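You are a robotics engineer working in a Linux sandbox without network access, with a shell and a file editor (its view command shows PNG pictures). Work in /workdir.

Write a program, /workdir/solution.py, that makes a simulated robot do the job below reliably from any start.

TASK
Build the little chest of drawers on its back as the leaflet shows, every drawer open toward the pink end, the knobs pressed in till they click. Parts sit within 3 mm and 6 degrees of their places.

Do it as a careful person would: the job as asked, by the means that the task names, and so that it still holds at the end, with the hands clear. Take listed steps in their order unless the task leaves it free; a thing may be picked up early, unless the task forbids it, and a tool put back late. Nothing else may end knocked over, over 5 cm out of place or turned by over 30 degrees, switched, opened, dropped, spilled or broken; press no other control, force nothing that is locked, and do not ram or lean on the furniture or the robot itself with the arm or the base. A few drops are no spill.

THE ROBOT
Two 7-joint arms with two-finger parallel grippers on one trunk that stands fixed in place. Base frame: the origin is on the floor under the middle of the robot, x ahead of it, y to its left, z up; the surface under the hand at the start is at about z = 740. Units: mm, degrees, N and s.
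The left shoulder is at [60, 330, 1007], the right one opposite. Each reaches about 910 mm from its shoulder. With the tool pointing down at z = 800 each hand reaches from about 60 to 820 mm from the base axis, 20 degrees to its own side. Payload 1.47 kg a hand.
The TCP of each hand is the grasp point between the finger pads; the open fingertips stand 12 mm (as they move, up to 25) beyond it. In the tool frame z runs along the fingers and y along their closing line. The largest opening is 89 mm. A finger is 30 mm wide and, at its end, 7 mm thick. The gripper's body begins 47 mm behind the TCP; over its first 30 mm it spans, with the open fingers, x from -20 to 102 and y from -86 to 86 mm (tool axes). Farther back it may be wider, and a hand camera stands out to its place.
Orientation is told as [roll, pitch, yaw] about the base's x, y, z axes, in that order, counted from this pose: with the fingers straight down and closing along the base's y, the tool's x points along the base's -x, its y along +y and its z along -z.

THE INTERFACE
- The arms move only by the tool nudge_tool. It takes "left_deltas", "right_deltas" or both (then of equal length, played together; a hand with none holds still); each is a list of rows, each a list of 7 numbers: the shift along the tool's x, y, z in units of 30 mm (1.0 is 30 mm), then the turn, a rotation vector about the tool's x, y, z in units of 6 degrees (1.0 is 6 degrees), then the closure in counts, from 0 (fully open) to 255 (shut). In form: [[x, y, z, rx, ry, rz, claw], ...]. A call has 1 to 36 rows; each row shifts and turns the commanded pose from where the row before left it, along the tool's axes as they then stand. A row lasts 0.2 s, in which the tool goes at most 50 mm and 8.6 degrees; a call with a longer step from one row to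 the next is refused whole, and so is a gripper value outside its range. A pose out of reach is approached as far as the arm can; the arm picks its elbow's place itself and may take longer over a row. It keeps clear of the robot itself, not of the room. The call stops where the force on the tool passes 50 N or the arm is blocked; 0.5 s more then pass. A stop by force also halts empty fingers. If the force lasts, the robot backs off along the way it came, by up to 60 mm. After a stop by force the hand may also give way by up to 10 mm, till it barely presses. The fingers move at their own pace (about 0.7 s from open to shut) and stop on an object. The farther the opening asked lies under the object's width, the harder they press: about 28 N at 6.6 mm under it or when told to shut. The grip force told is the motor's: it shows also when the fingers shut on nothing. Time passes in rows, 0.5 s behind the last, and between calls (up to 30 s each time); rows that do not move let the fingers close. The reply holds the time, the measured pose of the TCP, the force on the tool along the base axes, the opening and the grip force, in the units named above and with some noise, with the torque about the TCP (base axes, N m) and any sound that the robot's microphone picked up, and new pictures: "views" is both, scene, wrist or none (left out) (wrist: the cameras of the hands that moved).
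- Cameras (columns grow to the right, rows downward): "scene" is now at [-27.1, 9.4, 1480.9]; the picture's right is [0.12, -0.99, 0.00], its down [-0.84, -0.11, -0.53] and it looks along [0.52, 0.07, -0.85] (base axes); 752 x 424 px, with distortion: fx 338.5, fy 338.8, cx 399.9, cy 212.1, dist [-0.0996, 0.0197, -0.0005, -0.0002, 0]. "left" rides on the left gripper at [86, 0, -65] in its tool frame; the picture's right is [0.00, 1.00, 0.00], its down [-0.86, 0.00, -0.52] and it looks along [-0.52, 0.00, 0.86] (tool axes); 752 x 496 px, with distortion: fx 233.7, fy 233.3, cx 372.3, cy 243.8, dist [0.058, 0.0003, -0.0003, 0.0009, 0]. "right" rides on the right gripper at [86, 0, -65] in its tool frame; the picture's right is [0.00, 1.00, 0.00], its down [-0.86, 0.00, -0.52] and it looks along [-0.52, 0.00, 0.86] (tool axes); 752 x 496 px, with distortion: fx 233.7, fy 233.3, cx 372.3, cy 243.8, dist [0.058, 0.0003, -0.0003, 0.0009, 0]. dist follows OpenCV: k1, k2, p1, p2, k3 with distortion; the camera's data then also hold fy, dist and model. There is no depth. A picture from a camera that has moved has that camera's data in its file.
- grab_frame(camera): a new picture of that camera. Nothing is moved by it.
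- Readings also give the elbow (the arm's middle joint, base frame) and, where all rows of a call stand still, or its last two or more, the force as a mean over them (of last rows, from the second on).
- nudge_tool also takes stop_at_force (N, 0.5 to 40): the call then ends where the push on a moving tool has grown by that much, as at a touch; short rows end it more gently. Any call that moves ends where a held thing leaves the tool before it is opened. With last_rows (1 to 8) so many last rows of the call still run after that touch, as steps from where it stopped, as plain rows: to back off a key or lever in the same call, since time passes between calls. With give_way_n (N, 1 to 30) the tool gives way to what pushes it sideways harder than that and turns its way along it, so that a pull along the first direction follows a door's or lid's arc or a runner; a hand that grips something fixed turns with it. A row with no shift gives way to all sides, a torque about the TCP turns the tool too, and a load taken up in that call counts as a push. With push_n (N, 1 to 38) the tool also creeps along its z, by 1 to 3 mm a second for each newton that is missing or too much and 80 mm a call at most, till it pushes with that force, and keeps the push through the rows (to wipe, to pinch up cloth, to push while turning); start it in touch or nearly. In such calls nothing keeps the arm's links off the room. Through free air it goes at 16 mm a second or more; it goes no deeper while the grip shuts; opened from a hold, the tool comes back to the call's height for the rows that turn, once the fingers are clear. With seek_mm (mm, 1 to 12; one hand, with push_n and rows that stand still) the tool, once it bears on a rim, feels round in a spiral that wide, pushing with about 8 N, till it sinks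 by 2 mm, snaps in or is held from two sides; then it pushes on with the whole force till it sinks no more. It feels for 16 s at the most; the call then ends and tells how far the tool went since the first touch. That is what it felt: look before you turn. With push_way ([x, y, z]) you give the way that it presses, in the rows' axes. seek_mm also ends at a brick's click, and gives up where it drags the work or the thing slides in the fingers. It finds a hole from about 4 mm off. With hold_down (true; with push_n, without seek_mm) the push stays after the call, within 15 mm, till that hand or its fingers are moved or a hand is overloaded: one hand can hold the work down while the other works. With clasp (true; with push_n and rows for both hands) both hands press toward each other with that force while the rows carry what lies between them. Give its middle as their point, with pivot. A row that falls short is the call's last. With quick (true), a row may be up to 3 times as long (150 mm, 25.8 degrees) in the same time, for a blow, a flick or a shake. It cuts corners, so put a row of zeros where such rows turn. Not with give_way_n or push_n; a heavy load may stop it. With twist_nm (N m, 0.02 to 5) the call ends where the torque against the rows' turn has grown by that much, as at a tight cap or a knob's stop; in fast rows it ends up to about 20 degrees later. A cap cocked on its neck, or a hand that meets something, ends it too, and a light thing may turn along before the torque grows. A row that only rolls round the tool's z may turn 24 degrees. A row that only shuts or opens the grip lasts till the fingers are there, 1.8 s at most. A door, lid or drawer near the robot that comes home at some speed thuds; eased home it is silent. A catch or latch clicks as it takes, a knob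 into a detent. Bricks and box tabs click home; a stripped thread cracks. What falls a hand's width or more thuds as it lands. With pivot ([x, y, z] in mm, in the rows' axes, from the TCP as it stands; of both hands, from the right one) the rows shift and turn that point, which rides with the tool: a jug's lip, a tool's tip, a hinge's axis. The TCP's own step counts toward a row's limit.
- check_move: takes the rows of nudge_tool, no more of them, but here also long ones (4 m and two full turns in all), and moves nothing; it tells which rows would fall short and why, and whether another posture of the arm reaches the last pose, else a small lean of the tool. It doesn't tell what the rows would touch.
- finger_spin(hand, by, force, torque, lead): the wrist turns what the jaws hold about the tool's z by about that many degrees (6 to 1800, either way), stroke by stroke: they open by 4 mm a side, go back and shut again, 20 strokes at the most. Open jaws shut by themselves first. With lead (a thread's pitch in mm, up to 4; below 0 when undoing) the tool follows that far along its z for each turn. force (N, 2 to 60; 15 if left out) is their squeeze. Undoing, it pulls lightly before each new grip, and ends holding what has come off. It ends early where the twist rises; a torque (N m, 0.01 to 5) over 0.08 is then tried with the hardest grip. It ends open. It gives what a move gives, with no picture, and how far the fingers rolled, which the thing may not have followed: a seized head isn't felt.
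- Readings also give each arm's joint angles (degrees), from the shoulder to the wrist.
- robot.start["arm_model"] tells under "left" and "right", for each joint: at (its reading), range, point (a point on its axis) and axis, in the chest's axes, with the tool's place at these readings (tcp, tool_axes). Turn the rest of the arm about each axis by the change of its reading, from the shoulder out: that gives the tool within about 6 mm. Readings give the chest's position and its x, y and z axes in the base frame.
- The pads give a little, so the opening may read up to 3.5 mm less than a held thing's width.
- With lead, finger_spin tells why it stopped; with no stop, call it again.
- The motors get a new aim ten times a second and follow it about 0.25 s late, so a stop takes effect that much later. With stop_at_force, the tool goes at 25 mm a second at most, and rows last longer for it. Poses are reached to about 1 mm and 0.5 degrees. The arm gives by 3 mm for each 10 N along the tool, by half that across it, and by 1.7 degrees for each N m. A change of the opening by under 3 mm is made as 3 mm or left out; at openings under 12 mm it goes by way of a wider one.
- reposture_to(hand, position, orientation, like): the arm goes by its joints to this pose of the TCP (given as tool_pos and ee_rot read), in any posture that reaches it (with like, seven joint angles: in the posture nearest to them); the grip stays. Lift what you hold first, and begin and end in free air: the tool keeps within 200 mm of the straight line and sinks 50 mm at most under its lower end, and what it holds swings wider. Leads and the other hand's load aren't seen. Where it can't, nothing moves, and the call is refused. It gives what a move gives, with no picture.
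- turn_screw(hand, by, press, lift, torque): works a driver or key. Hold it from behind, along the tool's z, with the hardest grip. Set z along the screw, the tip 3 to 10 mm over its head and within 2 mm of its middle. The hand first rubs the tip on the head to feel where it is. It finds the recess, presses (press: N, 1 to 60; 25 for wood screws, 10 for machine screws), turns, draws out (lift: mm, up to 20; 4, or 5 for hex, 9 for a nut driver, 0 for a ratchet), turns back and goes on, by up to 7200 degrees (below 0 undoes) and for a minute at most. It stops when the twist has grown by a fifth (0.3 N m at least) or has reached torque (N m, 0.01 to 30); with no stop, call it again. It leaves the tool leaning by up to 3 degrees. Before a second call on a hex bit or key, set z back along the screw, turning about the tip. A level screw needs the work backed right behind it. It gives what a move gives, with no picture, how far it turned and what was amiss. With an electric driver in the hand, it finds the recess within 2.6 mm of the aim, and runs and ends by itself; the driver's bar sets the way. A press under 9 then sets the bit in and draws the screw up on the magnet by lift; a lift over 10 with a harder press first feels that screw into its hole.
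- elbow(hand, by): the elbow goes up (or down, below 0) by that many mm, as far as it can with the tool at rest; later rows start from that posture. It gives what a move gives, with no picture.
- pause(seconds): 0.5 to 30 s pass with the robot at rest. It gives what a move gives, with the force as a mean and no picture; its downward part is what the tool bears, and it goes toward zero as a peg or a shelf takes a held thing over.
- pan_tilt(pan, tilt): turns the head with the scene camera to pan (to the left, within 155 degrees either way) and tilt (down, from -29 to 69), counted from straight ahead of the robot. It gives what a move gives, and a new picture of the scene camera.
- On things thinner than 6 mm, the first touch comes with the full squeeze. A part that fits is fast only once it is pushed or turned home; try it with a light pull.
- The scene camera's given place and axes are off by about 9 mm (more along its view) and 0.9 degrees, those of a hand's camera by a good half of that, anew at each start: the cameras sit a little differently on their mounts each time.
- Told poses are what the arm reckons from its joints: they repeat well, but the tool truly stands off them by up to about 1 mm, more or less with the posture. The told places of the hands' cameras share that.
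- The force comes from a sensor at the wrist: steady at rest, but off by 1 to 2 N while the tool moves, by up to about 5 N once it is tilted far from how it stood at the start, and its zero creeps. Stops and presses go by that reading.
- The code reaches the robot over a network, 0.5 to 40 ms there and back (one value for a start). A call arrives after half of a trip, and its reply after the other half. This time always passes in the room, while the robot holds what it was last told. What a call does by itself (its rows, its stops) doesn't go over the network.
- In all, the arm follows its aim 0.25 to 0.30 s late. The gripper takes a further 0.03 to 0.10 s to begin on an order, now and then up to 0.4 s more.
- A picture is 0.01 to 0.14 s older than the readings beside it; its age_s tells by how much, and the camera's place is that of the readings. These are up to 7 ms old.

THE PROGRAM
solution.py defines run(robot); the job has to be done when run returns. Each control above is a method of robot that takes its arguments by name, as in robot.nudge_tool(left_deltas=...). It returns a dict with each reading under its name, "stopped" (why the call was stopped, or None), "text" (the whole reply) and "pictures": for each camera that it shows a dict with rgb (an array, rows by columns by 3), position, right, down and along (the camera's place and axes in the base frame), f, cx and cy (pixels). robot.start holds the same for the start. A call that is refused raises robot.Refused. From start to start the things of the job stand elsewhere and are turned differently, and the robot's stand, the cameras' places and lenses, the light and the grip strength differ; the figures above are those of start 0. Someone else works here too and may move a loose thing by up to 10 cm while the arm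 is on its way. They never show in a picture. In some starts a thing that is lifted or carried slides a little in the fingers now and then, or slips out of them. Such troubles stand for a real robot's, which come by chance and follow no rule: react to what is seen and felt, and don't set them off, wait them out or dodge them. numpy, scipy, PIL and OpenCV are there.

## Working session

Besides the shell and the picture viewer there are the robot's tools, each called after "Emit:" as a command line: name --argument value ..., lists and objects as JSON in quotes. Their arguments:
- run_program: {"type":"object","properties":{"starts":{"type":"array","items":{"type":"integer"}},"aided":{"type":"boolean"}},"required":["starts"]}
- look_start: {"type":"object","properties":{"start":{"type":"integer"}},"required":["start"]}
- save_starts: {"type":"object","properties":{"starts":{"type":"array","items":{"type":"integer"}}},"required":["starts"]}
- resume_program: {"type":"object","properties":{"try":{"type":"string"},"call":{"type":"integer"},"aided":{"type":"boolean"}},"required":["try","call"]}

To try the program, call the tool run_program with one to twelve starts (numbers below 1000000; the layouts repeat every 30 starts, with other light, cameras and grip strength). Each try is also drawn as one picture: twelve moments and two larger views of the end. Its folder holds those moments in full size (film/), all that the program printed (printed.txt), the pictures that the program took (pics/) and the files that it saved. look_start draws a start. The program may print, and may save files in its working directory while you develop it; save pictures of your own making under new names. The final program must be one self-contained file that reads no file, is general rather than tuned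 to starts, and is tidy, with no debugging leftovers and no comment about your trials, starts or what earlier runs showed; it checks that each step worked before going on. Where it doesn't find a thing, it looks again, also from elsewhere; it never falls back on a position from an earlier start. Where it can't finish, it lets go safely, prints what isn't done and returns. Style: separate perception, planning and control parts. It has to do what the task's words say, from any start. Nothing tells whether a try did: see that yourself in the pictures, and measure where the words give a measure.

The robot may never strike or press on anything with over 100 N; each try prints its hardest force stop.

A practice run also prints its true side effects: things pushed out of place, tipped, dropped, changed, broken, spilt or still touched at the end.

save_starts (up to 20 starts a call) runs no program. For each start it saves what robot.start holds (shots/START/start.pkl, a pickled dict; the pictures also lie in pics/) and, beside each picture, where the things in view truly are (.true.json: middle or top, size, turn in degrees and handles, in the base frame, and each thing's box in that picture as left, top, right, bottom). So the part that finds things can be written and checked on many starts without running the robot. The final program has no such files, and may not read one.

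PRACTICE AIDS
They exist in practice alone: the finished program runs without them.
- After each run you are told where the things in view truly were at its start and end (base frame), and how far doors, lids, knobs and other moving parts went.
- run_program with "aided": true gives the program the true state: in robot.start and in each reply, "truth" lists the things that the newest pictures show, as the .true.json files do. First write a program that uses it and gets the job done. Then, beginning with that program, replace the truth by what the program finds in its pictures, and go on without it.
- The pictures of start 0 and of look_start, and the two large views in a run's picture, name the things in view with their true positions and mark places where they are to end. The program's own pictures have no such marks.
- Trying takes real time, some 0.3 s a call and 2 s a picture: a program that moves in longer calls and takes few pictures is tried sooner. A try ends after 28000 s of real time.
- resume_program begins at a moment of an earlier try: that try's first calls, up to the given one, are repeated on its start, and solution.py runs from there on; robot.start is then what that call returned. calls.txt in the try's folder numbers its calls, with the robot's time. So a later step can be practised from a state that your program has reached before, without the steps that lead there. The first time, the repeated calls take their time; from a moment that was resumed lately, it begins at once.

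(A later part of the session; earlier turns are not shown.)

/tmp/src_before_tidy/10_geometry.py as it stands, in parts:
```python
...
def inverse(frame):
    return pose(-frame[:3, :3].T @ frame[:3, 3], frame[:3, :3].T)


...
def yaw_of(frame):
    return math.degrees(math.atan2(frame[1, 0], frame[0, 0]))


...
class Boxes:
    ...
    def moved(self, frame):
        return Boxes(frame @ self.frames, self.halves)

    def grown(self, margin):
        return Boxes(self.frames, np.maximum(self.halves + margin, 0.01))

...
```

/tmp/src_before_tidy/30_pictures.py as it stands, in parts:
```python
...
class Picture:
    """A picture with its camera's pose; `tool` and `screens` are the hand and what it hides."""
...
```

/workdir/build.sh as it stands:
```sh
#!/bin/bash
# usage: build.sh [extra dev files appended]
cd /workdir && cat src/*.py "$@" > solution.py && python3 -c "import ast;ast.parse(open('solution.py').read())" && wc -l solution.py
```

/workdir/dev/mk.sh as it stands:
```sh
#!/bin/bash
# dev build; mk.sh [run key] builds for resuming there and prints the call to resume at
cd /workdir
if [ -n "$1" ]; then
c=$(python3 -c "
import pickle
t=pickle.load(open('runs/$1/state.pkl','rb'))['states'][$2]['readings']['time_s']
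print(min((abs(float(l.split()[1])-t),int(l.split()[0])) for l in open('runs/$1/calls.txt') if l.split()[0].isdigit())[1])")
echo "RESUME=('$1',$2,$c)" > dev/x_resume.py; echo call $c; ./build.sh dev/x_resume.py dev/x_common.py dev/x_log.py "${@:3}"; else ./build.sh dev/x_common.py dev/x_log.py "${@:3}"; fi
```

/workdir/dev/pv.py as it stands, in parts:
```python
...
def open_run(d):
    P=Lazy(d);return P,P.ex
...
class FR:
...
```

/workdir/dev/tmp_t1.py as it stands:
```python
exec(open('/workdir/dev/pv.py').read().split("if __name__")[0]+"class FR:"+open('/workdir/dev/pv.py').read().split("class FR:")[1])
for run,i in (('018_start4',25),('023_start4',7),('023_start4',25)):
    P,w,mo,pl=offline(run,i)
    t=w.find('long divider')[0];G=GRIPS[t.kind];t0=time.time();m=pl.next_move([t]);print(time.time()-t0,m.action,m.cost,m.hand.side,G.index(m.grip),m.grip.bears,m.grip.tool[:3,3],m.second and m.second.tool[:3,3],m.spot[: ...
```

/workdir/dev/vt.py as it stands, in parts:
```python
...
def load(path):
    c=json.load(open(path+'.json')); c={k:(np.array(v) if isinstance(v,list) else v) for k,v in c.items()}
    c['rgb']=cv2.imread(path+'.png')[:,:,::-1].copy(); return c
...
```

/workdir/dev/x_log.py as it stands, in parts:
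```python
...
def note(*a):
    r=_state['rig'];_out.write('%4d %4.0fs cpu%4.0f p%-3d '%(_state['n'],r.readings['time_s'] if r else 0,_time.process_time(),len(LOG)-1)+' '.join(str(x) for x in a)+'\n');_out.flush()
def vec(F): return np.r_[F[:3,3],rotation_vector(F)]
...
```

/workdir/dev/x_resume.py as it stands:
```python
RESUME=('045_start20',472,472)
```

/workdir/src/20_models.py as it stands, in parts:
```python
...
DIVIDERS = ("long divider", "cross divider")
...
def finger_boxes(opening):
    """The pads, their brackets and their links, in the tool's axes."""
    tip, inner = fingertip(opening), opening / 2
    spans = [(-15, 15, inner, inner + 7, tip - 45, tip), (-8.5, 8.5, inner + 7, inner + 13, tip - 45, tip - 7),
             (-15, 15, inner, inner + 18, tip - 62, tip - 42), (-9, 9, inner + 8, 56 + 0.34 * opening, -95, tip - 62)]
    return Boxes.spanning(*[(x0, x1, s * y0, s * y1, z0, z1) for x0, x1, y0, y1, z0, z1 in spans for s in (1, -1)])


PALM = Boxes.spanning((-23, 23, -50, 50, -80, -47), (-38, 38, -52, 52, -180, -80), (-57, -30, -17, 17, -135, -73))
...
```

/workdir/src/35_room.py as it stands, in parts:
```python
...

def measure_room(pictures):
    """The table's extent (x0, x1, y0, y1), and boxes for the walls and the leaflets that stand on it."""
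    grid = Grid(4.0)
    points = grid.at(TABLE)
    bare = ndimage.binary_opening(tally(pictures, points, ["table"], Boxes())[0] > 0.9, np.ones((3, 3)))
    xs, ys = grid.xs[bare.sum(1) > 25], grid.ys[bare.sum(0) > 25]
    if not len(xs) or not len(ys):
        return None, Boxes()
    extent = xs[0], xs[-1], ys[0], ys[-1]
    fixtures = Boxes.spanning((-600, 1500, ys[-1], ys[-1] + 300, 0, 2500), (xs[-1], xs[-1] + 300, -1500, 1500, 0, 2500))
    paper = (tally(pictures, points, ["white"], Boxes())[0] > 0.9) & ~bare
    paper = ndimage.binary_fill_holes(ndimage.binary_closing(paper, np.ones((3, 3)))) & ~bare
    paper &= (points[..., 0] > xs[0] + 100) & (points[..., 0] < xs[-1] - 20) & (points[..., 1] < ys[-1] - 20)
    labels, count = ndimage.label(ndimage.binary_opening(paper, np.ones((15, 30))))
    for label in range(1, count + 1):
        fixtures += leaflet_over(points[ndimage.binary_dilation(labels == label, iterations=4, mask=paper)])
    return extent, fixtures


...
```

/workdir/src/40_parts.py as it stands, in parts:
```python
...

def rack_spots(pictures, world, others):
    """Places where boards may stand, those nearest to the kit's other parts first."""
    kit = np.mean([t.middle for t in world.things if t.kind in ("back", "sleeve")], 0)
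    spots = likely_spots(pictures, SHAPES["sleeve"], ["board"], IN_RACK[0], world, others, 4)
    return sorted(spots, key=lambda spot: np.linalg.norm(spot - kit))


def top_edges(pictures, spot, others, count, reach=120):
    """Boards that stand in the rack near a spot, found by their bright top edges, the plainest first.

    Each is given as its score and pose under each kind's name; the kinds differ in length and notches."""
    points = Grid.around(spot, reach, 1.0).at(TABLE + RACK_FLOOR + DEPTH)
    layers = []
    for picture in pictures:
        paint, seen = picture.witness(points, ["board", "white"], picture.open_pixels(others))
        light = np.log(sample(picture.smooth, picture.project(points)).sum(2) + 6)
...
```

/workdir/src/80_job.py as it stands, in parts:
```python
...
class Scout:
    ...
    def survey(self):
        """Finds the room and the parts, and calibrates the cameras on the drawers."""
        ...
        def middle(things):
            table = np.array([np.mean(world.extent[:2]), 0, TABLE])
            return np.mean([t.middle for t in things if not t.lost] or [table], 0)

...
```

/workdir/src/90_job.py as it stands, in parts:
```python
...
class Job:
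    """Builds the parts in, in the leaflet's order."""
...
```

View /workdir/v/ends.png

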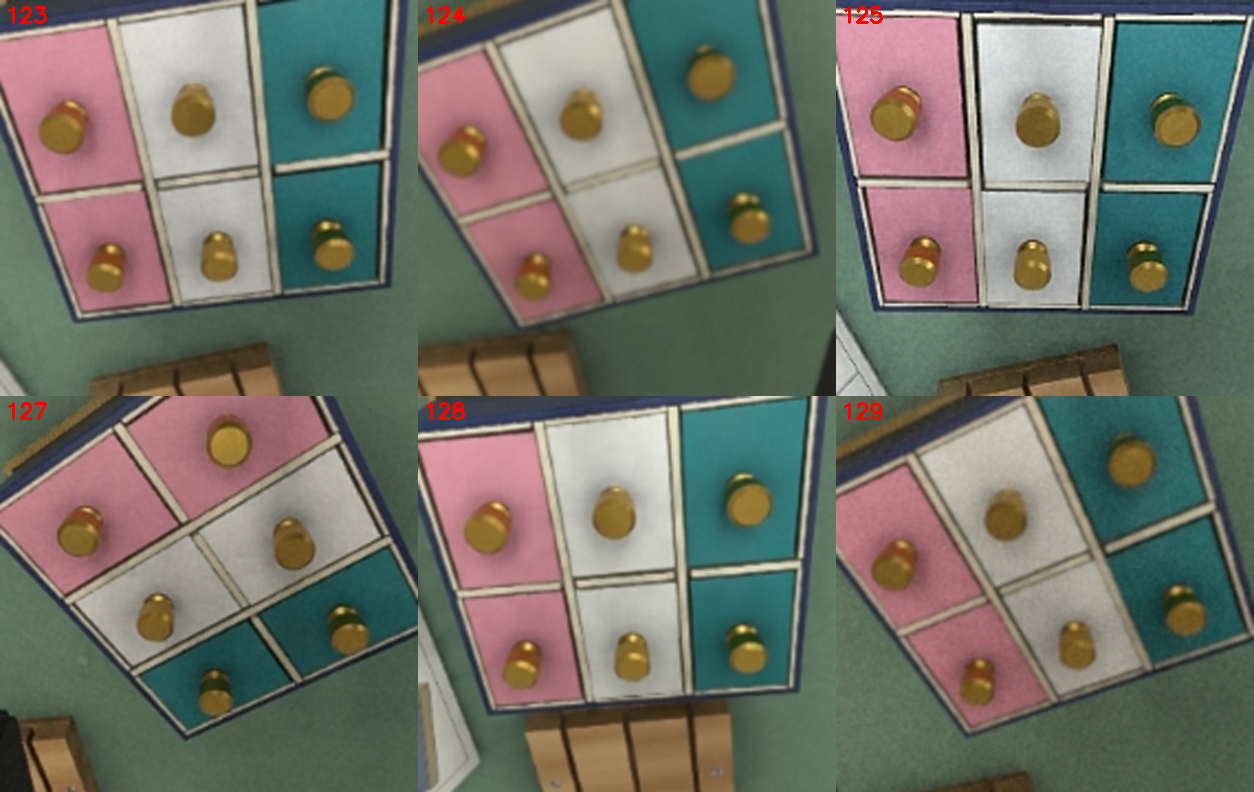

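Emit:
run_program --starts '[130,131,132,133,134,135,136,137,138,139,140,141]'

```text
start 130: the simulator could not run this start; take another

start 131: the simulator could not run this start; take another

start 132: the simulator could not run this start; take another

start 133: the program ran to its end; ended at 1047 s after 603 calls; force stops 0; side effects: none; picture: runs/050_start133/film.png
truly, at the start (base frame, mm): gold chest back middle [484.0, 101.0, 748.0], turned 141.0 degrees; blue chest sleeve middle [347.0, 358.0, 770.0], turned 27.0 degrees; two-slot divider middle [489.0, 300.0, 776.0], turned -90.0 degrees; one-slot divider middle [526.0, 300.0, 776.0], turned -90.0 degrees; one-slot divider middle [562.0, 300.0, 776.0], turned -90.0 degrees; pink little drawer middle [319.0, 1.0, 770.0], turned -83.0 degrees; pink little drawer middle [478.0, -51.0, 770.0], turned 86.0 degrees; white little drawer middle [328.0, -101.0, 770.0], turned -142.0 degrees; white little drawer middle [446.0, -131.0, 770.0], turned -161.0 degrees; teal little drawer middle [301.0, -231.0, 770.0], turned -129.0 degrees; teal little drawer middle [382.0, -206.0, 770.0], turned -83.0 degrees; drawer knob middle [595.0, 256.0, 747.0], turned 120.0 degrees; drawer knob middle [505.0, -110.0, 747.0], turned -108.0 degrees; drawer knob middle [473.0, -189.0, 747.0], turned 40.0 degrees; drawer knob middle [402.0, -36.0, 747.0], turned 53.0 degrees; drawer knob middle [473.0, -271.0, 747.0], turned -45.0 degrees
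truly, at the end (base frame, mm): gold chest back middle [488.0, 106.0, 748.0], turned 139.0 degrees; blue chest sleeve middle [488.0, 107.0, 773.0], turned -42.0 degrees; two-slot divider middle [488.0, 106.0, 773.0], turned 48.0 degrees; one-slot divider middle [335.0, 177.0, 741.0], turned -180.0 degrees; one-slot divider middle [562.0, 300.0, 776.0], turned -90.0 degrees; pink little drawer middle [249.0, 47.0, 770.0], turned -79.0 degrees; pink little drawer middle [478.0, -51.0, 770.0], turned 86.0 degrees; white little drawer middle [328.0, -101.0, 770.0], turned -142.0 degrees; white little drawer middle [446.0, -131.0, 770.0], turned -161.0 degrees; teal little drawer middle [269.0, -193.0, 770.0], turned -136.0 degrees; teal little drawer middle [382.0, -206.0, 770.0], turned -83.0 degrees; drawer knob middle [505.0, -110.0, 747.0], turned -108.0 degrees; drawer knob middle [473.0, -189.0, 747.0], turned 40.0 degrees; drawer knob middle [402.0, -36.0, 747.0], turned 53.0 degrees; drawer knob middle [473.0, -271.0, 747.0], turned -45.0 degrees; drawer knob middle [534.0, -304.0, 747.0], turned -73.0 degrees
Setback: the cross divider does not go in
Setback: the fingers shut to 0.0 mm on the cross divider
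Setback: the cross divider does not go in
Setback: the cross divider does not go in
Setback: the right hand was stopped: stopped in row 6 (right hand): the arm was blocked (hand on something outside); the commanded pose is now the measured one
Setback: the cross divider does not go in
Setback: the right hand can't get there
Setback: the right hand can't get there
Setback: the right hand can't get there
Setback: the right hand can't get there
Setback: the right hand can't get there
Setback: the right hand can't get there
Setback: the right hand can't get there
Setback: the right hand can't get there
Not built in: pink drawer, pink drawer, teal drawer, teal drawer, white drawer, white drawer, cross divider, cross divider, knob, knob, knob, knob, knob, knob.

start 134: the simulator could not run this start; take another

start 135: the program ran to its end; ended at 1208 s after 614 calls; force stops 0; side effects: none; picture: runs/050_start135/film.png
truly, at the start (base frame, mm): gold chest back middle [535.0, 140.0, 748.0], turned 88.0 degrees; blue chest sleeve middle [427.0, 341.0, 770.0], turned -46.0 degrees; two-slot divider middle [589.0, 350.0, 776.0], turned -90.0 degrees; one-slot divider middle [626.0, 350.0, 776.0], turned -90.0 degrees; one-slot divider middle [662.0, 350.0, 776.0], turned -90.0 degrees; pink little drawer middle [365.0, -63.0, 770.0], turned 140.0 degrees; pink little drawer middle [424.0, 75.0, 770.0], turned -85.0 degrees; white little drawer middle [466.0, -34.0, 770.0], turned -75.0 degrees; white little drawer middle [551.0, -76.0, 770.0], turned -30.0 degrees; teal little drawer middle [445.0, -156.0, 770.0], turned 55.0 degrees; teal little drawer middle [578.0, -192.0, 770.0], turned -101.0 degrees; drawer knob middle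 [585.0, 2.0, 747.0], turned -33.0 degrees; drawer knob middle [548.0, 293.0, 747.0], turned -79.0 degrees; drawer knob middle [697.0, -150.0, 747.0], turned 33.0 degrees; drawer knob middle [655.0, 203.0, 747.0], turned 105.0 degrees; drawer knob middle [527.0, -235.0, 747.0], turned -179.0 degrees
truly, at the end (base frame, mm): gold chest back middle [539.0, 139.0, 748.0], turned 89.0 degrees; blue chest sleeve middle [539.0, 139.0, 773.0], turned -91.0 degrees; two-slot divider middle [539.0, 139.0, 773.0], turned 179.0 degrees; one-slot divider middle [560.0, 139.0, 773.0], turned -91.0 degrees; one-slot divider middle [517.0, 139.0, 773.0], turned -91.0 degrees; pink little drawer middle [581.0, 108.0, 773.0], turned 89.0 degrees; pink little drawer middle [582.0, 168.0, 773.0], turned 88.0 degrees; white little drawer middle [540.0, 169.0, 773.0], turned 90.0 degrees; white little drawer middle [539.0, 110.0, 773.0], turned 89.0 degrees; teal little drawer middle [495.0, 111.0, 773.0], turned 89.0 degrees; teal little drawer middle [496.0, 170.0, 773.0], turned 89.0 degrees; drawer knob middle [540.0, 169.0, 808.0], turned 150.0 degrees; drawer knob middle [581.0, 108.0, 808.0], turned -87.0 degrees; drawer knob middle [582.0, 168.0, 808.0], turned -109.0 degrees; drawer knob middle [539.0, 110.0, 808.0], turned -80.0 degrees; drawer knob middle [495.0, 111.0, 808.0], turned 137.0 degrees
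The chest is built.

start 136: the simulator could not run this start; take another

start 137: the program ran to its end; ended at 1479 s after 714 calls; force stops 0; side effects: none; picture: runs/050_start137/film.png
truly, at the start (base frame, mm): gold chest back middle [425.0, 114.0, 748.0], turned -12.0 degrees; blue chest sleeve middle [366.0, 368.0, 770.0], turned -172.0 degrees; two-slot divider middle [539.0, 300.0, 776.0], turned -90.0 degrees; one-slot divider middle [576.0, 300.0, 776.0], turned -90.0 degrees; one-slot divider middle [612.0, 300.0, 776.0], turned -90.0 degrees; pink little drawer middle [295.0, -112.0, 770.0], turned -124.0 degrees; pink little drawer middle [510.0, -16.0, 770.0], turned -105.0 degrees; white little drawer middle [325.0, -19.0, 770.0], turned -17.0 degrees; white little drawer middle [409.0, -22.0, 770.0], turned -78.0 degrees; teal little drawer middle [487.0, -104.0, 770.0], turned -87.0 degrees; teal little drawer middle [458.0, -216.0, 770.0], turned 64.0 degrees; drawer knob middle [631.0, 144.0, 747.0], turned 133.0 degrees; drawer knob middle [537.0, -255.0, 747.0], turned 143.0 degrees; drawer knob middle [630.0, -107.0, 747.0], turned -51.0 degrees; drawer knob middle [654.0, -193.0, 747.0], turned 26.0 degrees; drawer knob middle [437.0, -119.0, 747.0], turned 0.0 degrees
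truly, at the end (base frame, mm): gold chest back middle [428.0, 116.0, 748.0], turned -11.0 degrees; blue chest sleeve middle [428.0, 116.0, 773.0], turned 169.0 degrees; two-slot divider middle [427.0, 116.0, 773.0], turned 79.0 degrees; one-slot divider middle [432.0, 138.0, 773.0], turned -11.0 degrees; one-slot divider middle [423.0, 95.0, 773.0], turned 169.0 degrees; pink little drawer middle [466.0, 153.0, 773.0], turned 169.0 degrees; pink little drawer middle [406.0, 164.0, 773.0], turned 169.0 degrees; white little drawer middle [398.0, 122.0, 773.0], turned 170.0 degrees; white little drawer middle [456.0, 111.0, 773.0], turned 169.0 degrees; teal little drawer middle [449.0, 68.0, 773.0], turned 169.0 degrees; teal little drawer middle [391.0, 79.0, 773.0], turned 169.0 degrees; drawer knob middle [391.0, 79.0, 808.0], turned -75.0 degrees; drawer knob middle [456.0, 111.0, 808.0], turned -56.0 degrees; drawer knob middle [449.0, 68.0, 808.0], turned 0.0 degrees; drawer knob middle [406.0, 164.0, 808.0], turned -176.0 degrees; drawer knob middle [398.0, 122.0, 808.0], turned -86.0 degrees
Setback: the right hand was stopped: stopped in row 4 (right hand): the held thing left the tool; the commanded pose is now the measured one
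Setback: the left arm was stopped on its way: stopped (left hand): the held thing left the tool; the commanded pose is now the measured one
Setback: the left hand was stopped: stopped in row 4 (left hand): the held thing left the tool; the commanded pose is now the measured one
The chest is built.

start 138: the simulator could not run this start; take another

start 139: the simulator could not run this start; take another

start 140: the simulator could not run this start; take another

start 141: the simulator could not run this start; take another
```

```bash
cd /workdir; ls runs | grep ^050; for d in runs/050*; do echo $d $(ls $d | tr '\n' ' ') $(ls $d/pics | wc -l) $(cat $d/printed.txt | wc -l); done; dev/mk.sh
```

```text
050_start130
050_start131
050_start132
050_start133
050_start134
050_start135
050_start136
050_start137
050_start138
050_start139
050_start140
050_start141
runs/050_start130 pics printed.txt solution.py 28 0
runs/050_start131 pics printed.txt solution.py 28 0
runs/050_start132 pics printed.txt solution.py 28 0
runs/050_start133 calls.txt film film.png pics printed.txt solution.py 298 15
runs/050_start134 pics printed.txt solution.py 28 0
runs/050_start135 calls.txt film film.png pics printed.txt solution.py 264 1
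runs/050_start136 pics printed.txt solution.py 28 0
runs/050_start137 calls.txt film film.png pics printed.txt solution.py 310 4
runs/050_start138 pics printed.txt solution.py 28 0
runs/050_start139 pics printed.txt solution.py 28 0
runs/050_start140 pics printed.txt solution.py 28 0
runs/050_start141 pics printed.txt solution.py 28 0
3054 solution.py
```

View /workdir/runs/050_start133/film.png

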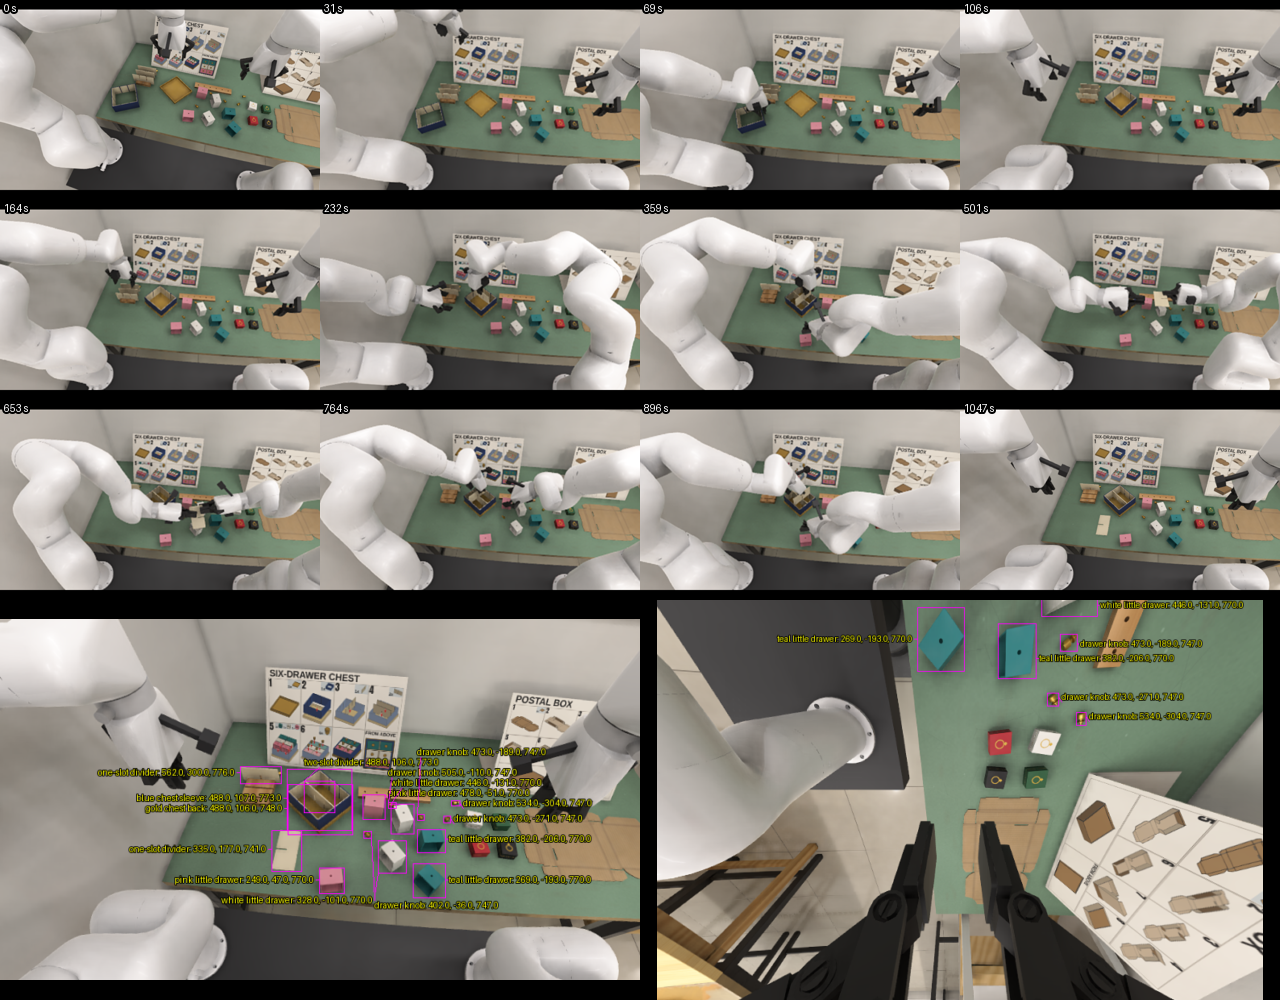

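Emit:
run_program --starts '[133]' --aided true

```text
start 133: the program ran to its end; ended at 1333 s after 721 calls; force stops 0; side effects: none; picture: runs/051_start133/film.png
truly, at the start (base frame, mm): gold chest back middle [484.0, 101.0, 748.0], turned 141.0 degrees; blue chest sleeve middle [347.0, 358.0, 770.0], turned 27.0 degrees; two-slot divider middle [489.0, 300.0, 776.0], turned -90.0 degrees; one-slot divider middle [526.0, 300.0, 776.0], turned -90.0 degrees; one-slot divider middle [562.0, 300.0, 776.0], turned -90.0 degrees; pink little drawer middle [319.0, 1.0, 770.0], turned -83.0 degrees; pink little drawer middle [478.0, -51.0, 770.0], turned 86.0 degrees; white little drawer middle [328.0, -101.0, 770.0], turned -142.0 degrees; white little drawer middle [446.0, -131.0, 770.0], turned -161.0 degrees; teal little drawer middle [301.0, -231.0, 770.0], turned -129.0 degrees; teal little drawer middle [382.0, -206.0, 770.0], turned -83.0 degrees; drawer knob middle [595.0, 256.0, 747.0], turned 120.0 degrees; drawer knob middle [505.0, -110.0, 747.0], turned -108.0 degrees; drawer knob middle [473.0, -189.0, 747.0], turned 40.0 degrees; drawer knob middle [402.0, -36.0, 747.0], turned 53.0 degrees; drawer knob middle [473.0, -271.0, 747.0], turned -45.0 degrees
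truly, at the end (base frame, mm): gold chest back middle [488.0, 103.0, 748.0], turned 141.0 degrees; blue chest sleeve middle [489.0, 103.0, 773.0], turned -39.0 degrees; two-slot divider middle [488.0, 103.0, 773.0], turned 51.0 degrees; one-slot divider middle [502.0, 120.0, 773.0], turned -39.0 degrees; one-slot divider middle [475.0, 86.0, 773.0], turned 141.0 degrees; pink little drawer middle [493.0, 155.0, 773.0], turned 141.0 degrees; pink little drawer middle [539.0, 118.0, 773.0], turned 141.0 degrees; white little drawer middle [511.0, 85.0, 773.0], turned 141.0 degrees; white little drawer middle [466.0, 122.0, 773.0], turned 142.0 degrees; teal little drawer middle [438.0, 87.0, 773.0], turned 141.0 degrees; teal little drawer middle [486.0, 50.0, 773.0], turned 141.0 degrees; drawer knob middle [466.0, 122.0, 808.0], turned 145.0 degrees; drawer knob middle [493.0, 155.0, 808.0], turned 176.0 degrees; drawer knob middle [486.0, 50.0, 808.0], turned -100.0 degrees; drawer knob middle [438.0, 87.0, 808.0], turned -85.0 degrees; drawer knob middle [511.0, 85.0, 808.0], turned 102.0 degrees
Setback: the right arm was stopped on its way: stopped (right hand): the held thing left the tool; the commanded pose is now the measured one
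Setback: the right hand was stopped: stopped in row 5 (right hand): the held thing left the tool; the commanded pose is now the measured one
Setback: the right arm was stopped on its way: stopped (right hand): the held thing left the tool; the commanded pose is now the measured one
The chest is built.
```

```bash
cd /workdir && ls runs/050_start133/pics | grep png | sed 's/.png//;s/_left/L/;s/_right/R/;s/_scene/S/' | sort -n | tr '\n' ' '; echo; grep -E "FAILED|PLAN.*divider|held" runs/051_start133/dev.txt | head -22 | cut -c1-190
```

```text
000L 000R 000S 005S 007L 010L 014L 016L 019L 025R 028R 032R 034R 037R 045L 047L 056L 058L 068L 072L 076L 079S 085L 087L 091L 096L 100L 105L 107L 117L 120L 121R 128R 129L 136R 137L 139R 141L 151R 152L 156R 157L 162R 163L 173R 174L 178R 179L 184R 185L 189R 190L 199R 205L 208L 212L 214L 226L 227R 229L 230R 240L 241R 251L 252R 262L 263R 267L 268R 290L 293L 294R 307L 310L 311R 317R 319L 324R 328R 329L 336L 337R 347L 348R 350L 351R 360L 361R 371L 372R 381L 382R 400L 403L 404R 411R 412L 417R 421R 422L 429L 430R 438L 439R 441L 442R 452L 453R 462L 463R 472L 473R 492L 495L 496R 509L 512L 513R 519R 520L 525R 530R 531L 537L 538R 548L 549R 551L 552R 562L 563R 572L 573R 582L 583R 588L 589R 593L 594R 614L 618L 623L 627L 631L 635L 639L 643L 650L 657L 
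  45  102s cpu  35 p16  held1 sleeve d[-0.14 -0.44 -0.05 -0.35 -0.13  0.33] terr [ 0.84  0.04 -0.26] 0.1
  47  104s cpu  35 p17  held1 sleeve d[ 0.37 -0.33 -0.02 -0.17  0.1   0.  ] terr [ 0.9   0.2  -0.19] 0.1
  61  124s cpu  37 p20  PLAN build in long divider [489.44 299.22 776.01] left g0 c0.2 place [0. 0.] 90
  78  174s cpu  62 p24  held2 long divider d[-0.14 -0.66  6.68 -0.23 -0.24  0.23] terr [-0.05  0.48  0.52] -0.1
  81  178s cpu  63 p26  held2 long divider d[-0.4   0.1   1.14 -0.17  0.16  0.12] terr [-0.8  -0.08 -0.32] -0.3
  97  205s cpu  67 p29  PLAN build in cross divider [561.99 298.98 776.05] left g1 c0.0 place [ 0.  21.5] 180
 116  236s cpu  68 p33  held2 cross divider d[-0.09 -0.44 -0.56 -0.26  0.11  0.18] terr [0.42 0.06 0.28] -0.6
 119  240s cpu  68 p35  held2 cross divider d[-0.06 -0.03  0.09 -0.02 -0.13  0.05] terr [ 0.24 -0.37  1.05] -0.6
 127  253s cpu  69 p36  PLAN build in cross divider [526.97 299.23 776.  ] left g0 c0.0 place [  0.  -21.5] 0
 148  286s cpu  71 p40  held2 cross divider d[ 0.42 -0.22 -0.6  -0.13 -0.22 -0.08] terr [-0.49 -0.3   1.01] 0.4
 151  289s cpu  71 p42  held2 cross divider d[-0.03 -0.48  0.34 -0.04  0.15  0.1 ] terr [-0.12 -0.34  0.4 ] 0.2
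 199  397s cpu 102 p54  held1 white drawer d[-0.53 -0.24 -0.35 -0.05  1.1   0.15] terr [ 0.03 -0.37  0.46] 0.1
 201  400s cpu 102 p55  held1 white drawer d[ 0.72 -0.26 -0.24 -0.18 -0.04  0.06] terr [-0.29 -0.51  0.1 ] -0.0
 222  432s cpu 107 p59  held1 pink drawer d[ 1.57 -1.5  -0.42 -0.16 -0.6   0.28] terr [0.33 1.72 0.23] -0.2
 224  435s cpu 107 p60  held1 pink drawer d[ 0.13 -0.34 -0.08 -0.05  0.21  0.09] terr [0.41 2.65 0.43] 0.2
 228  440s cpu 108 p61  held1 pink drawer d[ 0.3   0.45 -0.12  0.02  0.08  0.09] terr [0.6  2.32 0.64] 0.1
 232  445s cpu 108 p62  held1 pink drawer d[-0.09 -0.02 -0.13 -0.   -0.06  0.02] terr [0.42 1.64 0.17] 0.1
 236  449s cpu 108 p63  held1 pink drawer d[ 0.02 -0.13  0.26 -0.02 -0.03  0.03] terr [1.01 2.05 0.72] 0.4
 240  454s cpu 108 p64  held1 pink drawer d[-0.14  0.18 -0.12  0.09  0.06  0.06] terr [0.45 1.96 0.84] -0.7
 244  458s cpu 109 p65  held1 pink drawer d[-0.16 -0.02 -0.06 -0.04 -0.03 -0.01] terr [0.74 1.93 0.8 ] -0.7
 267  493s cpu 112 p69  held1 white drawer d[-0.69 -0.51 -0.33 -0.22  1.08  0.18] terr [ 0.68 -0.08  0.34] 0.2
 269  496s cpu 112 p70  held1 white drawer d[ 0.15 -0.23 -0.21 -0.01 -0.1   0.04] terr [ 0.04 -0.45  0.16] -0.3
```

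```bash
cd /workdir && cat > dev/raw.py <<'E'
import sys,glob,numpy as np,cv2
run,ids=sys.argv[1],sys.argv[2].split(',');k=float(sys.argv[3]);b=[int(x) for x in sys.argv[4].split(',')] if len(sys.argv)>4 else [0,0,752,496];n=int(sys.argv[5]) if len(sys.argv)>5 else 2
R=[]
for i in ids:
    im=cv2.imread(glob.glob(f'/workdir/runs/{run}/pics/{int(i):03d}_*.png')[0])[b[1]:b[3],b[0]:b[2]]
    im=cv2.resize(im,None,fx=k,fy=k,interpolation=cv2.INTER_CUBIC);cv2.putText(im,i,(5,22),0,0.7,(0,0,255),2);R.append(im)
while len(R)%n: R.append(R[0]*0)
cv2.imwrite('/workdir/v/a.png',np.vstack([np.hstack(R[i:i+n]) for i in range(0,len(R),n)]))
E
python3 dev/raw.py 050_start133 226,227,229,230,262,263 1.5 170,120,590,380
```

```text
(no output)
```

View /workdir/v/a.png

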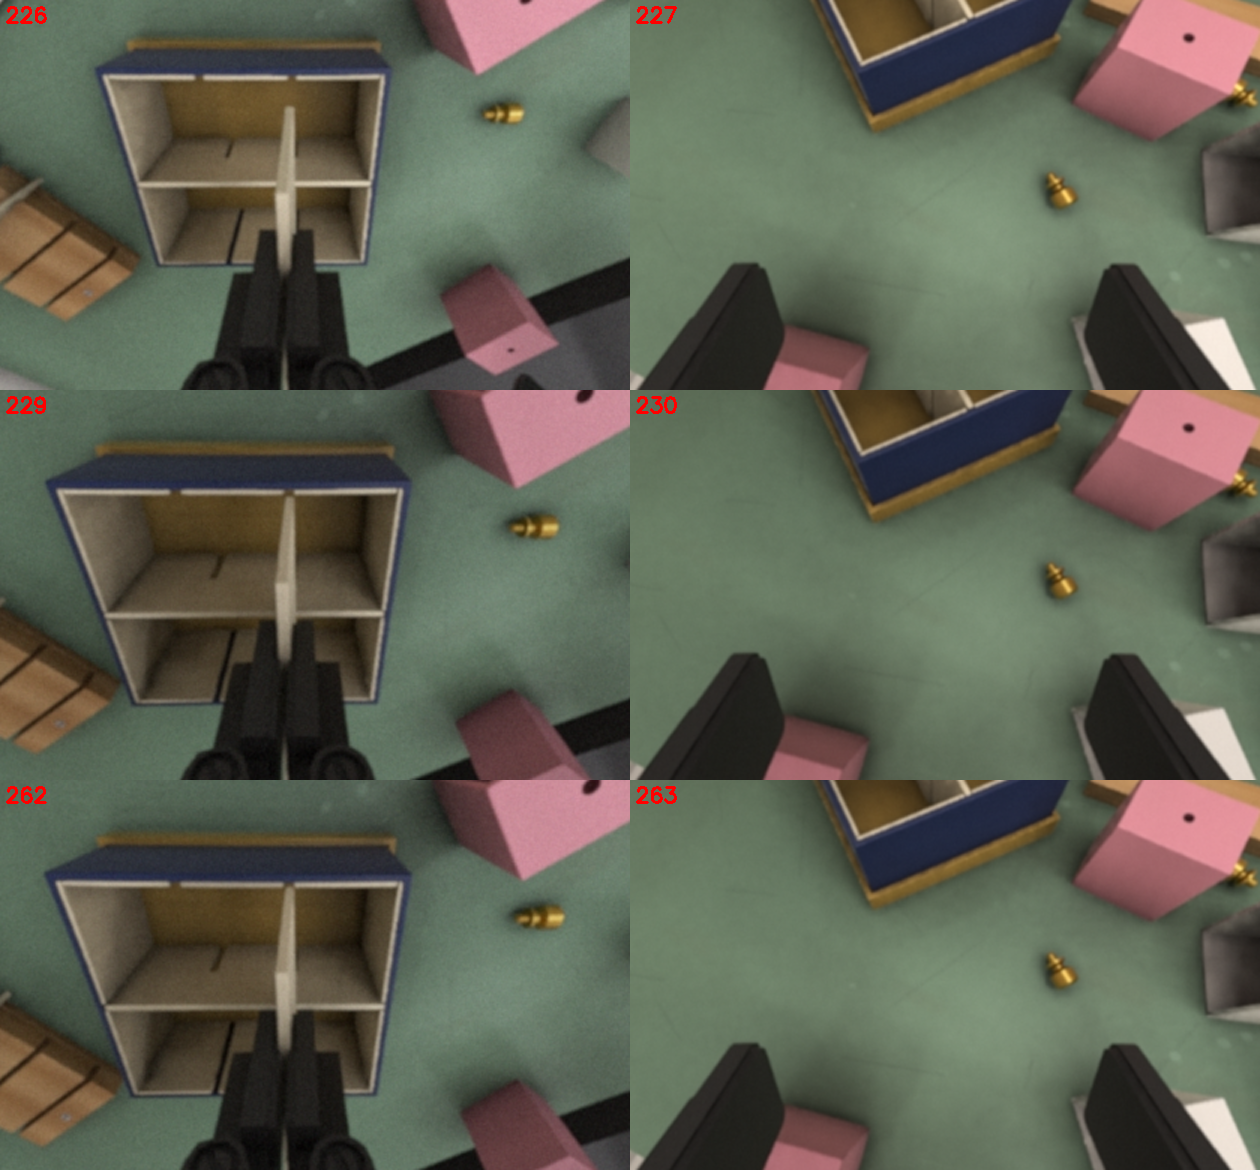

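```bash
cd /workdir && python3 dev/raw.py 050_start133 85,87,91,96,100,105,121,152,179 0.85 130,10,630,370 3
```

```text
(no output)
```

View /workdir/v/a.png

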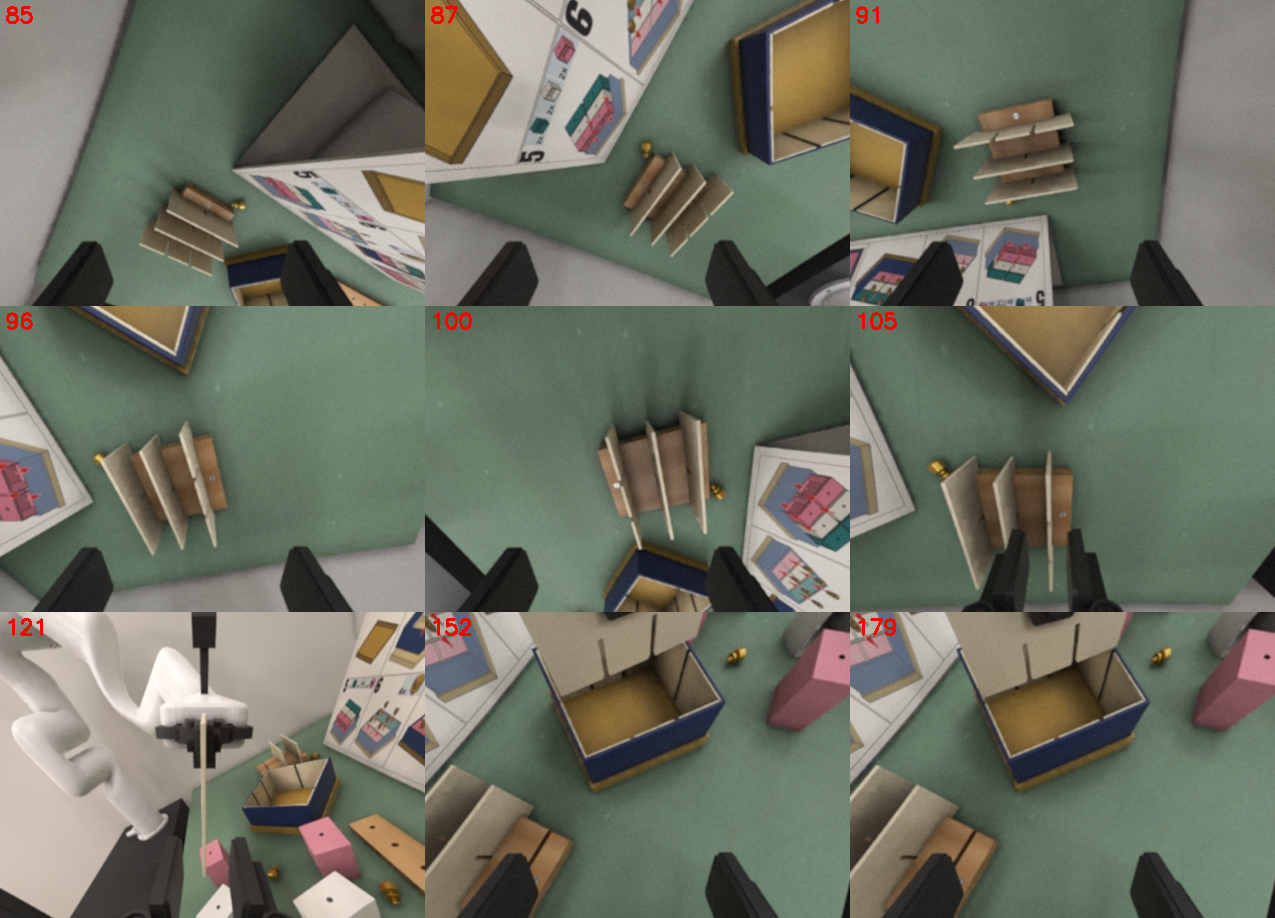

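```bash
cd /workdir && sed -n 1,32p dev/pv.py | cut -c1-260; grep -E "divider" runs/051_start133/dev.txt | head -4 | cut -c1-150; grep -h "follow long divider" runs/04[2-6]*/dev.txt | awk '$1<45{print $9}' | tr '\n' ' '
```

```text
# usage: pv.py run idx[,idx..] [k] [crop x0,y0,x1,y1] [noov]
exec(open('dev/base.py').read())
class Lazy:
    def __init__(s,d):
        s.log,s.ex=pickle.load(open(d+'/log.pkl','rb'));s.files=[];k=0
        files=[(f[:-5],np.array(json.load(open(f))['position'])) for f in sorted(glob.glob(d+'/pics/*.json'),key=lambda f:(int(os.path.basename(f).split('_')[0]),f)) if 'true' not in f]
        for e in s.log:
            c=[i for i,(f,p) in enumerate(files) if np.abs(p-e['position']).max()<.06 and (i>=k or 'pics/000' in f)]
            s.files.append(files[c[0]][0] if c else None);k=max(k,c[0]+1) if c else k
        try: s.cams=list(pickle.load(open(d+'/state.pkl','rb'))['states'].values())[0]['cams']
        except Exception: s.cams={}
    def __len__(s): return len(s.log)
    def __getitem__(s,i):
        e,f=s.log[i],s.files[i];c=Camera();c.correction=e['correction'];name=f.split('_')[-1]
        if name in s.cams: c.table_colour=s.cams[name][1]
        p=Picture(vt.load(f),c,e['tool'],Boxes(*e['screens']));p.name=name;p.file=f;p.index=i;return p
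def open_run(d):
    P=Lazy(d);return P,P.ex
def world_at(ex,i,first=False):
    s=[x for x in ex['snap'] if x[0]<=i];s=s[-1] if not first else [x for x in ex['snap'] if x[0]>=i][0]
    w=World();w.things=[];w.extent=ex['extent'];w.fixtures=Boxes(*ex['fixtures'])
    for k,c,F,pl,lost in s[2]: t=Thing(k,F,c,lost);t.place=pl;w.things.append(t)
    w.rack=(w.find('rack') or [w.rack])[0]
    return w
if __name__=='__main__' and len(sys.argv)>2 and sys.argv[0].endswith('pv.py'):
    P,ex=open_run('runs/'+sys.argv[1]);k=int(sys.argv[3]) if len(sys.argv)>3 else 1;box=[int(v) for v in sys.argv[4].split(',')] if len(sys.argv)>4 and ',' in sys.argv[4] else None;ims=[]
    for i in map(int,sys.argv[2].split(',')):
        w=world_at(ex,i);p=P[i];it=[] if 'noov' in sys.argv else [(t.shape,t.pose,w.solids([t]).grown(-.2)) if t.kind!='knob' else apply(t.pose,[(0,0,0),(0,0,-17.5)]) for t in w.things if not t.lost]
        ims.append(overlay(p,it,k,box,0.8))
    vt.save('v/a.png',grid(ims,min(len(ims),max(1,1600//ims[0].shape[1]))))
class FR:
    def __init__(s,st): s.start=st
  29   47s cpu  19 p13  follow long divider True m0.62 d0.9/0.7 terr [ 0.44 -0.78  0.01] -0.2 
  29   47s cpu  20 p13  follow cross divider True m0.55 d1.3/0.7 terr [ 0.97 -0.77 -0.  ] -0.3 
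  29   47s cpu  20 p13  follow cross divider True m0.53 d1.5/1.1 terr [-0.01 -1.02  0.05] -0.4 
  61  124s cpu  37 p20  PLAN build in long divider [489.44 299.22 776.01] left g0 c0.2 place [0. 0.] 90
True True True True True True True True True True True True True True True True 
```

```bash
cd /workdir && cat dev/base.py | cut -c1-200 | head -12; cat > dev/sv.py <<'E'
# replays the survey on a run's raw pictures
exec(open('/workdir/dev/tmp_t1.py').read().split('\n')[0])
import resource
_P,_=open_run('runs/051_start133');_ref={n:_P[i] for n,i in (('scene',3),('left',4),('right',9))}
_ST=list(pickle.load(open('runs/051_start133/state.pkl','rb'))['states'].values())[0]['readings']
def replay(run):
    fs=[f[:-5] for f in sorted(glob.glob(f'runs/{run}/pics/*.json'),key=lambda f:(int(os.path.basename(f).split('_')[0]),f)) if 'true' not in f]
    job=Job(FR(_ST));cams=dict(scene=job.rig.head,left=job.rig.hands[0].camera,right=job.rig.hands[1].camera)
    def pic(f):
        n=f.split('_')[-1];p=Picture(vt.load(f),cams[n]);r=_ref[n];p.index=os.path.basename(f)
        if n=='scene': p.screens=r.screens
        else: p.tool=p.told@inverse(r.told)@r.tool;p.screens=(finger_boxes(89)+PALM).grown(1.0).moved(p.tool)
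        return p
    rest=iter(fs[4:14]);s=job.scout
    job.rig.first_pictures=lambda:[pic(f) for f in (fs[2],fs[0],fs[1])];s.overview=lambda:pic(fs[3]);s.view=lambda *a:[pic(next(rest))]
    job.pic=lambda i:pic([f for f in fs if int(os.path.basename(f).split('_')[0])==i][0])
    s.survey();return job
def rss(): return round(resource.getrusage(0).ru_maxrss/1e3)
E
cat > /tmp/a.py <<'E'
exec(open('dev/sv.py').read())
print('base',rss())
def tap(name,fmt):
    f=globals()[name]
    def g(*a,**k):
        b=rss();r=f(*a,**k);print(name,b,rss(),fmt(r,*a));return r
    globals()[name]=g
tap('top_edges',lambda r,p,s,*a:([x.index for x in p],s,[[(round(float(v[0]),2),v[1][:2,3].round().tolist(),round(yaw_of(v[1]))) for v in b.values()] for b in r]))
tap('rack_spots',lambda r,*a:r);tap('measure_room',lambda r,*a:'');tap('Clutter',lambda r,*a:'')
j=replay(sys.argv[1]);print([(str(t),t.middle.round().tolist()) for t in j.world.things if t.lost or t.kind in DIVIDERS])
E
./build.sh; python3 /tmp/a.py 050_start133
```

```text
import glob,sys,pickle,json,time,os
os.chdir('/workdir')
for _f in sorted(glob.glob('src/*.py')): exec(compile(open(_f).read(),_f,'exec'))
sys.path.insert(0,'dev'); import vt
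np.set_printoptions(suppress=True,precision=2,linewidth=170)
def overlay(p,items,k=2,box=None,gamma=1):
    im=cv2.resize(p.rgb,None,fx=k,fy=k,interpolation=cv2.INTER_CUBIC)
    if gamma!=1: im=(255*(im/255.)**gamma).astype(np.uint8)
    for it in items:
        if isinstance(it,np.ndarray): uv=p.project(it);col=(255,255,0)
        else: o=Outline(p,*it);uv=p.project(apply(it[1],o.points));col=(255,0,0)
        for u in uv: cv2.circle(im,(int(round((u[0]+.5)*k-.5)),int(round((u[1]+.5)*k-.5))),1 if k>2 else 0,col,-1)
2879 solution.py
base 193
measure_room 206 217 
measure_room 217 217 
measure_room 222 227 
rack_spots 228 228 [array([532., 320., 776.]), array([214., 188., 776.]), array([ 424., -478.,  776.]), array([ 340., -556.,  776.])]
measure_room 335 349 
rack_spots 403 403 [array([532., 308., 776.]), array([ 430., -490.,  776.]), array([ 718., -544.,  776.]), array([ 442., -604.,  776.])]
top_edges 403 792 (['007_left', '010_left', '034_right'], array([532., 308., 776.]), [[(0.77, [489.0, 299.0], 90), (0.65, [489.0, 294.0], 90)], [(0.47, [527.0, 296.0], 90), (0.55, [527.0, 299.0], 90)], [(0.4, [529.0, 191.0], 56), (0.43, [532.0, 196.0], 56)]])
top_edges 792 792 (['025_right', '028_right', '016_left'], array([ 430., -490.,  776.]), [[(0.05, [530.0, -625.0], 82), (0.07, [530.0, -625.0], 82)], [(0.0, [484.0, -336.0], 28), (0.0, [477.0, -339.0], 28)], [(0.0, [569.0, -406.0], 76), (0.0, [570.0, -405.0], 76)]])
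top_edges 792 824 (['019_left'], array([ 718., -544.,  776.]), [[(0.21, [597.0, -483.0], 94), (0.24, [598.0, -489.0], 94)], [(0.09, [589.0, -573.0], 78), (0.09, [590.0, -567.0], 78)], [(0.05, [646.0, -390.0], 70), (0.08, [646.0, -390.0], 70)]])
top_edges 824 824 (['025_right', '028_right', '016_left'], array([ 442., -604.,  776.]), [[(0.02, [522.0, -456.0], 106), (0.03, [522.0, -456.0], 106)], [(0.02, [586.0, -614.0], 122), (0.02, [583.0, -609.0], 122)], [(0.0, [370.0, -462.0], 162), (0.0, [365.0, -460.0], 162)]])
Clutter 824 824 
[('white drawer', [0.0, 0.0, 30.0]), ('long divider', [0.0, 0.0, 30.0]), ('cross divider', [0.0, 0.0, 30.0]), ('cross divider', [0.0, 0.0, 30.0]), ('rack', [0.0, 0.0, 10.0])]
```

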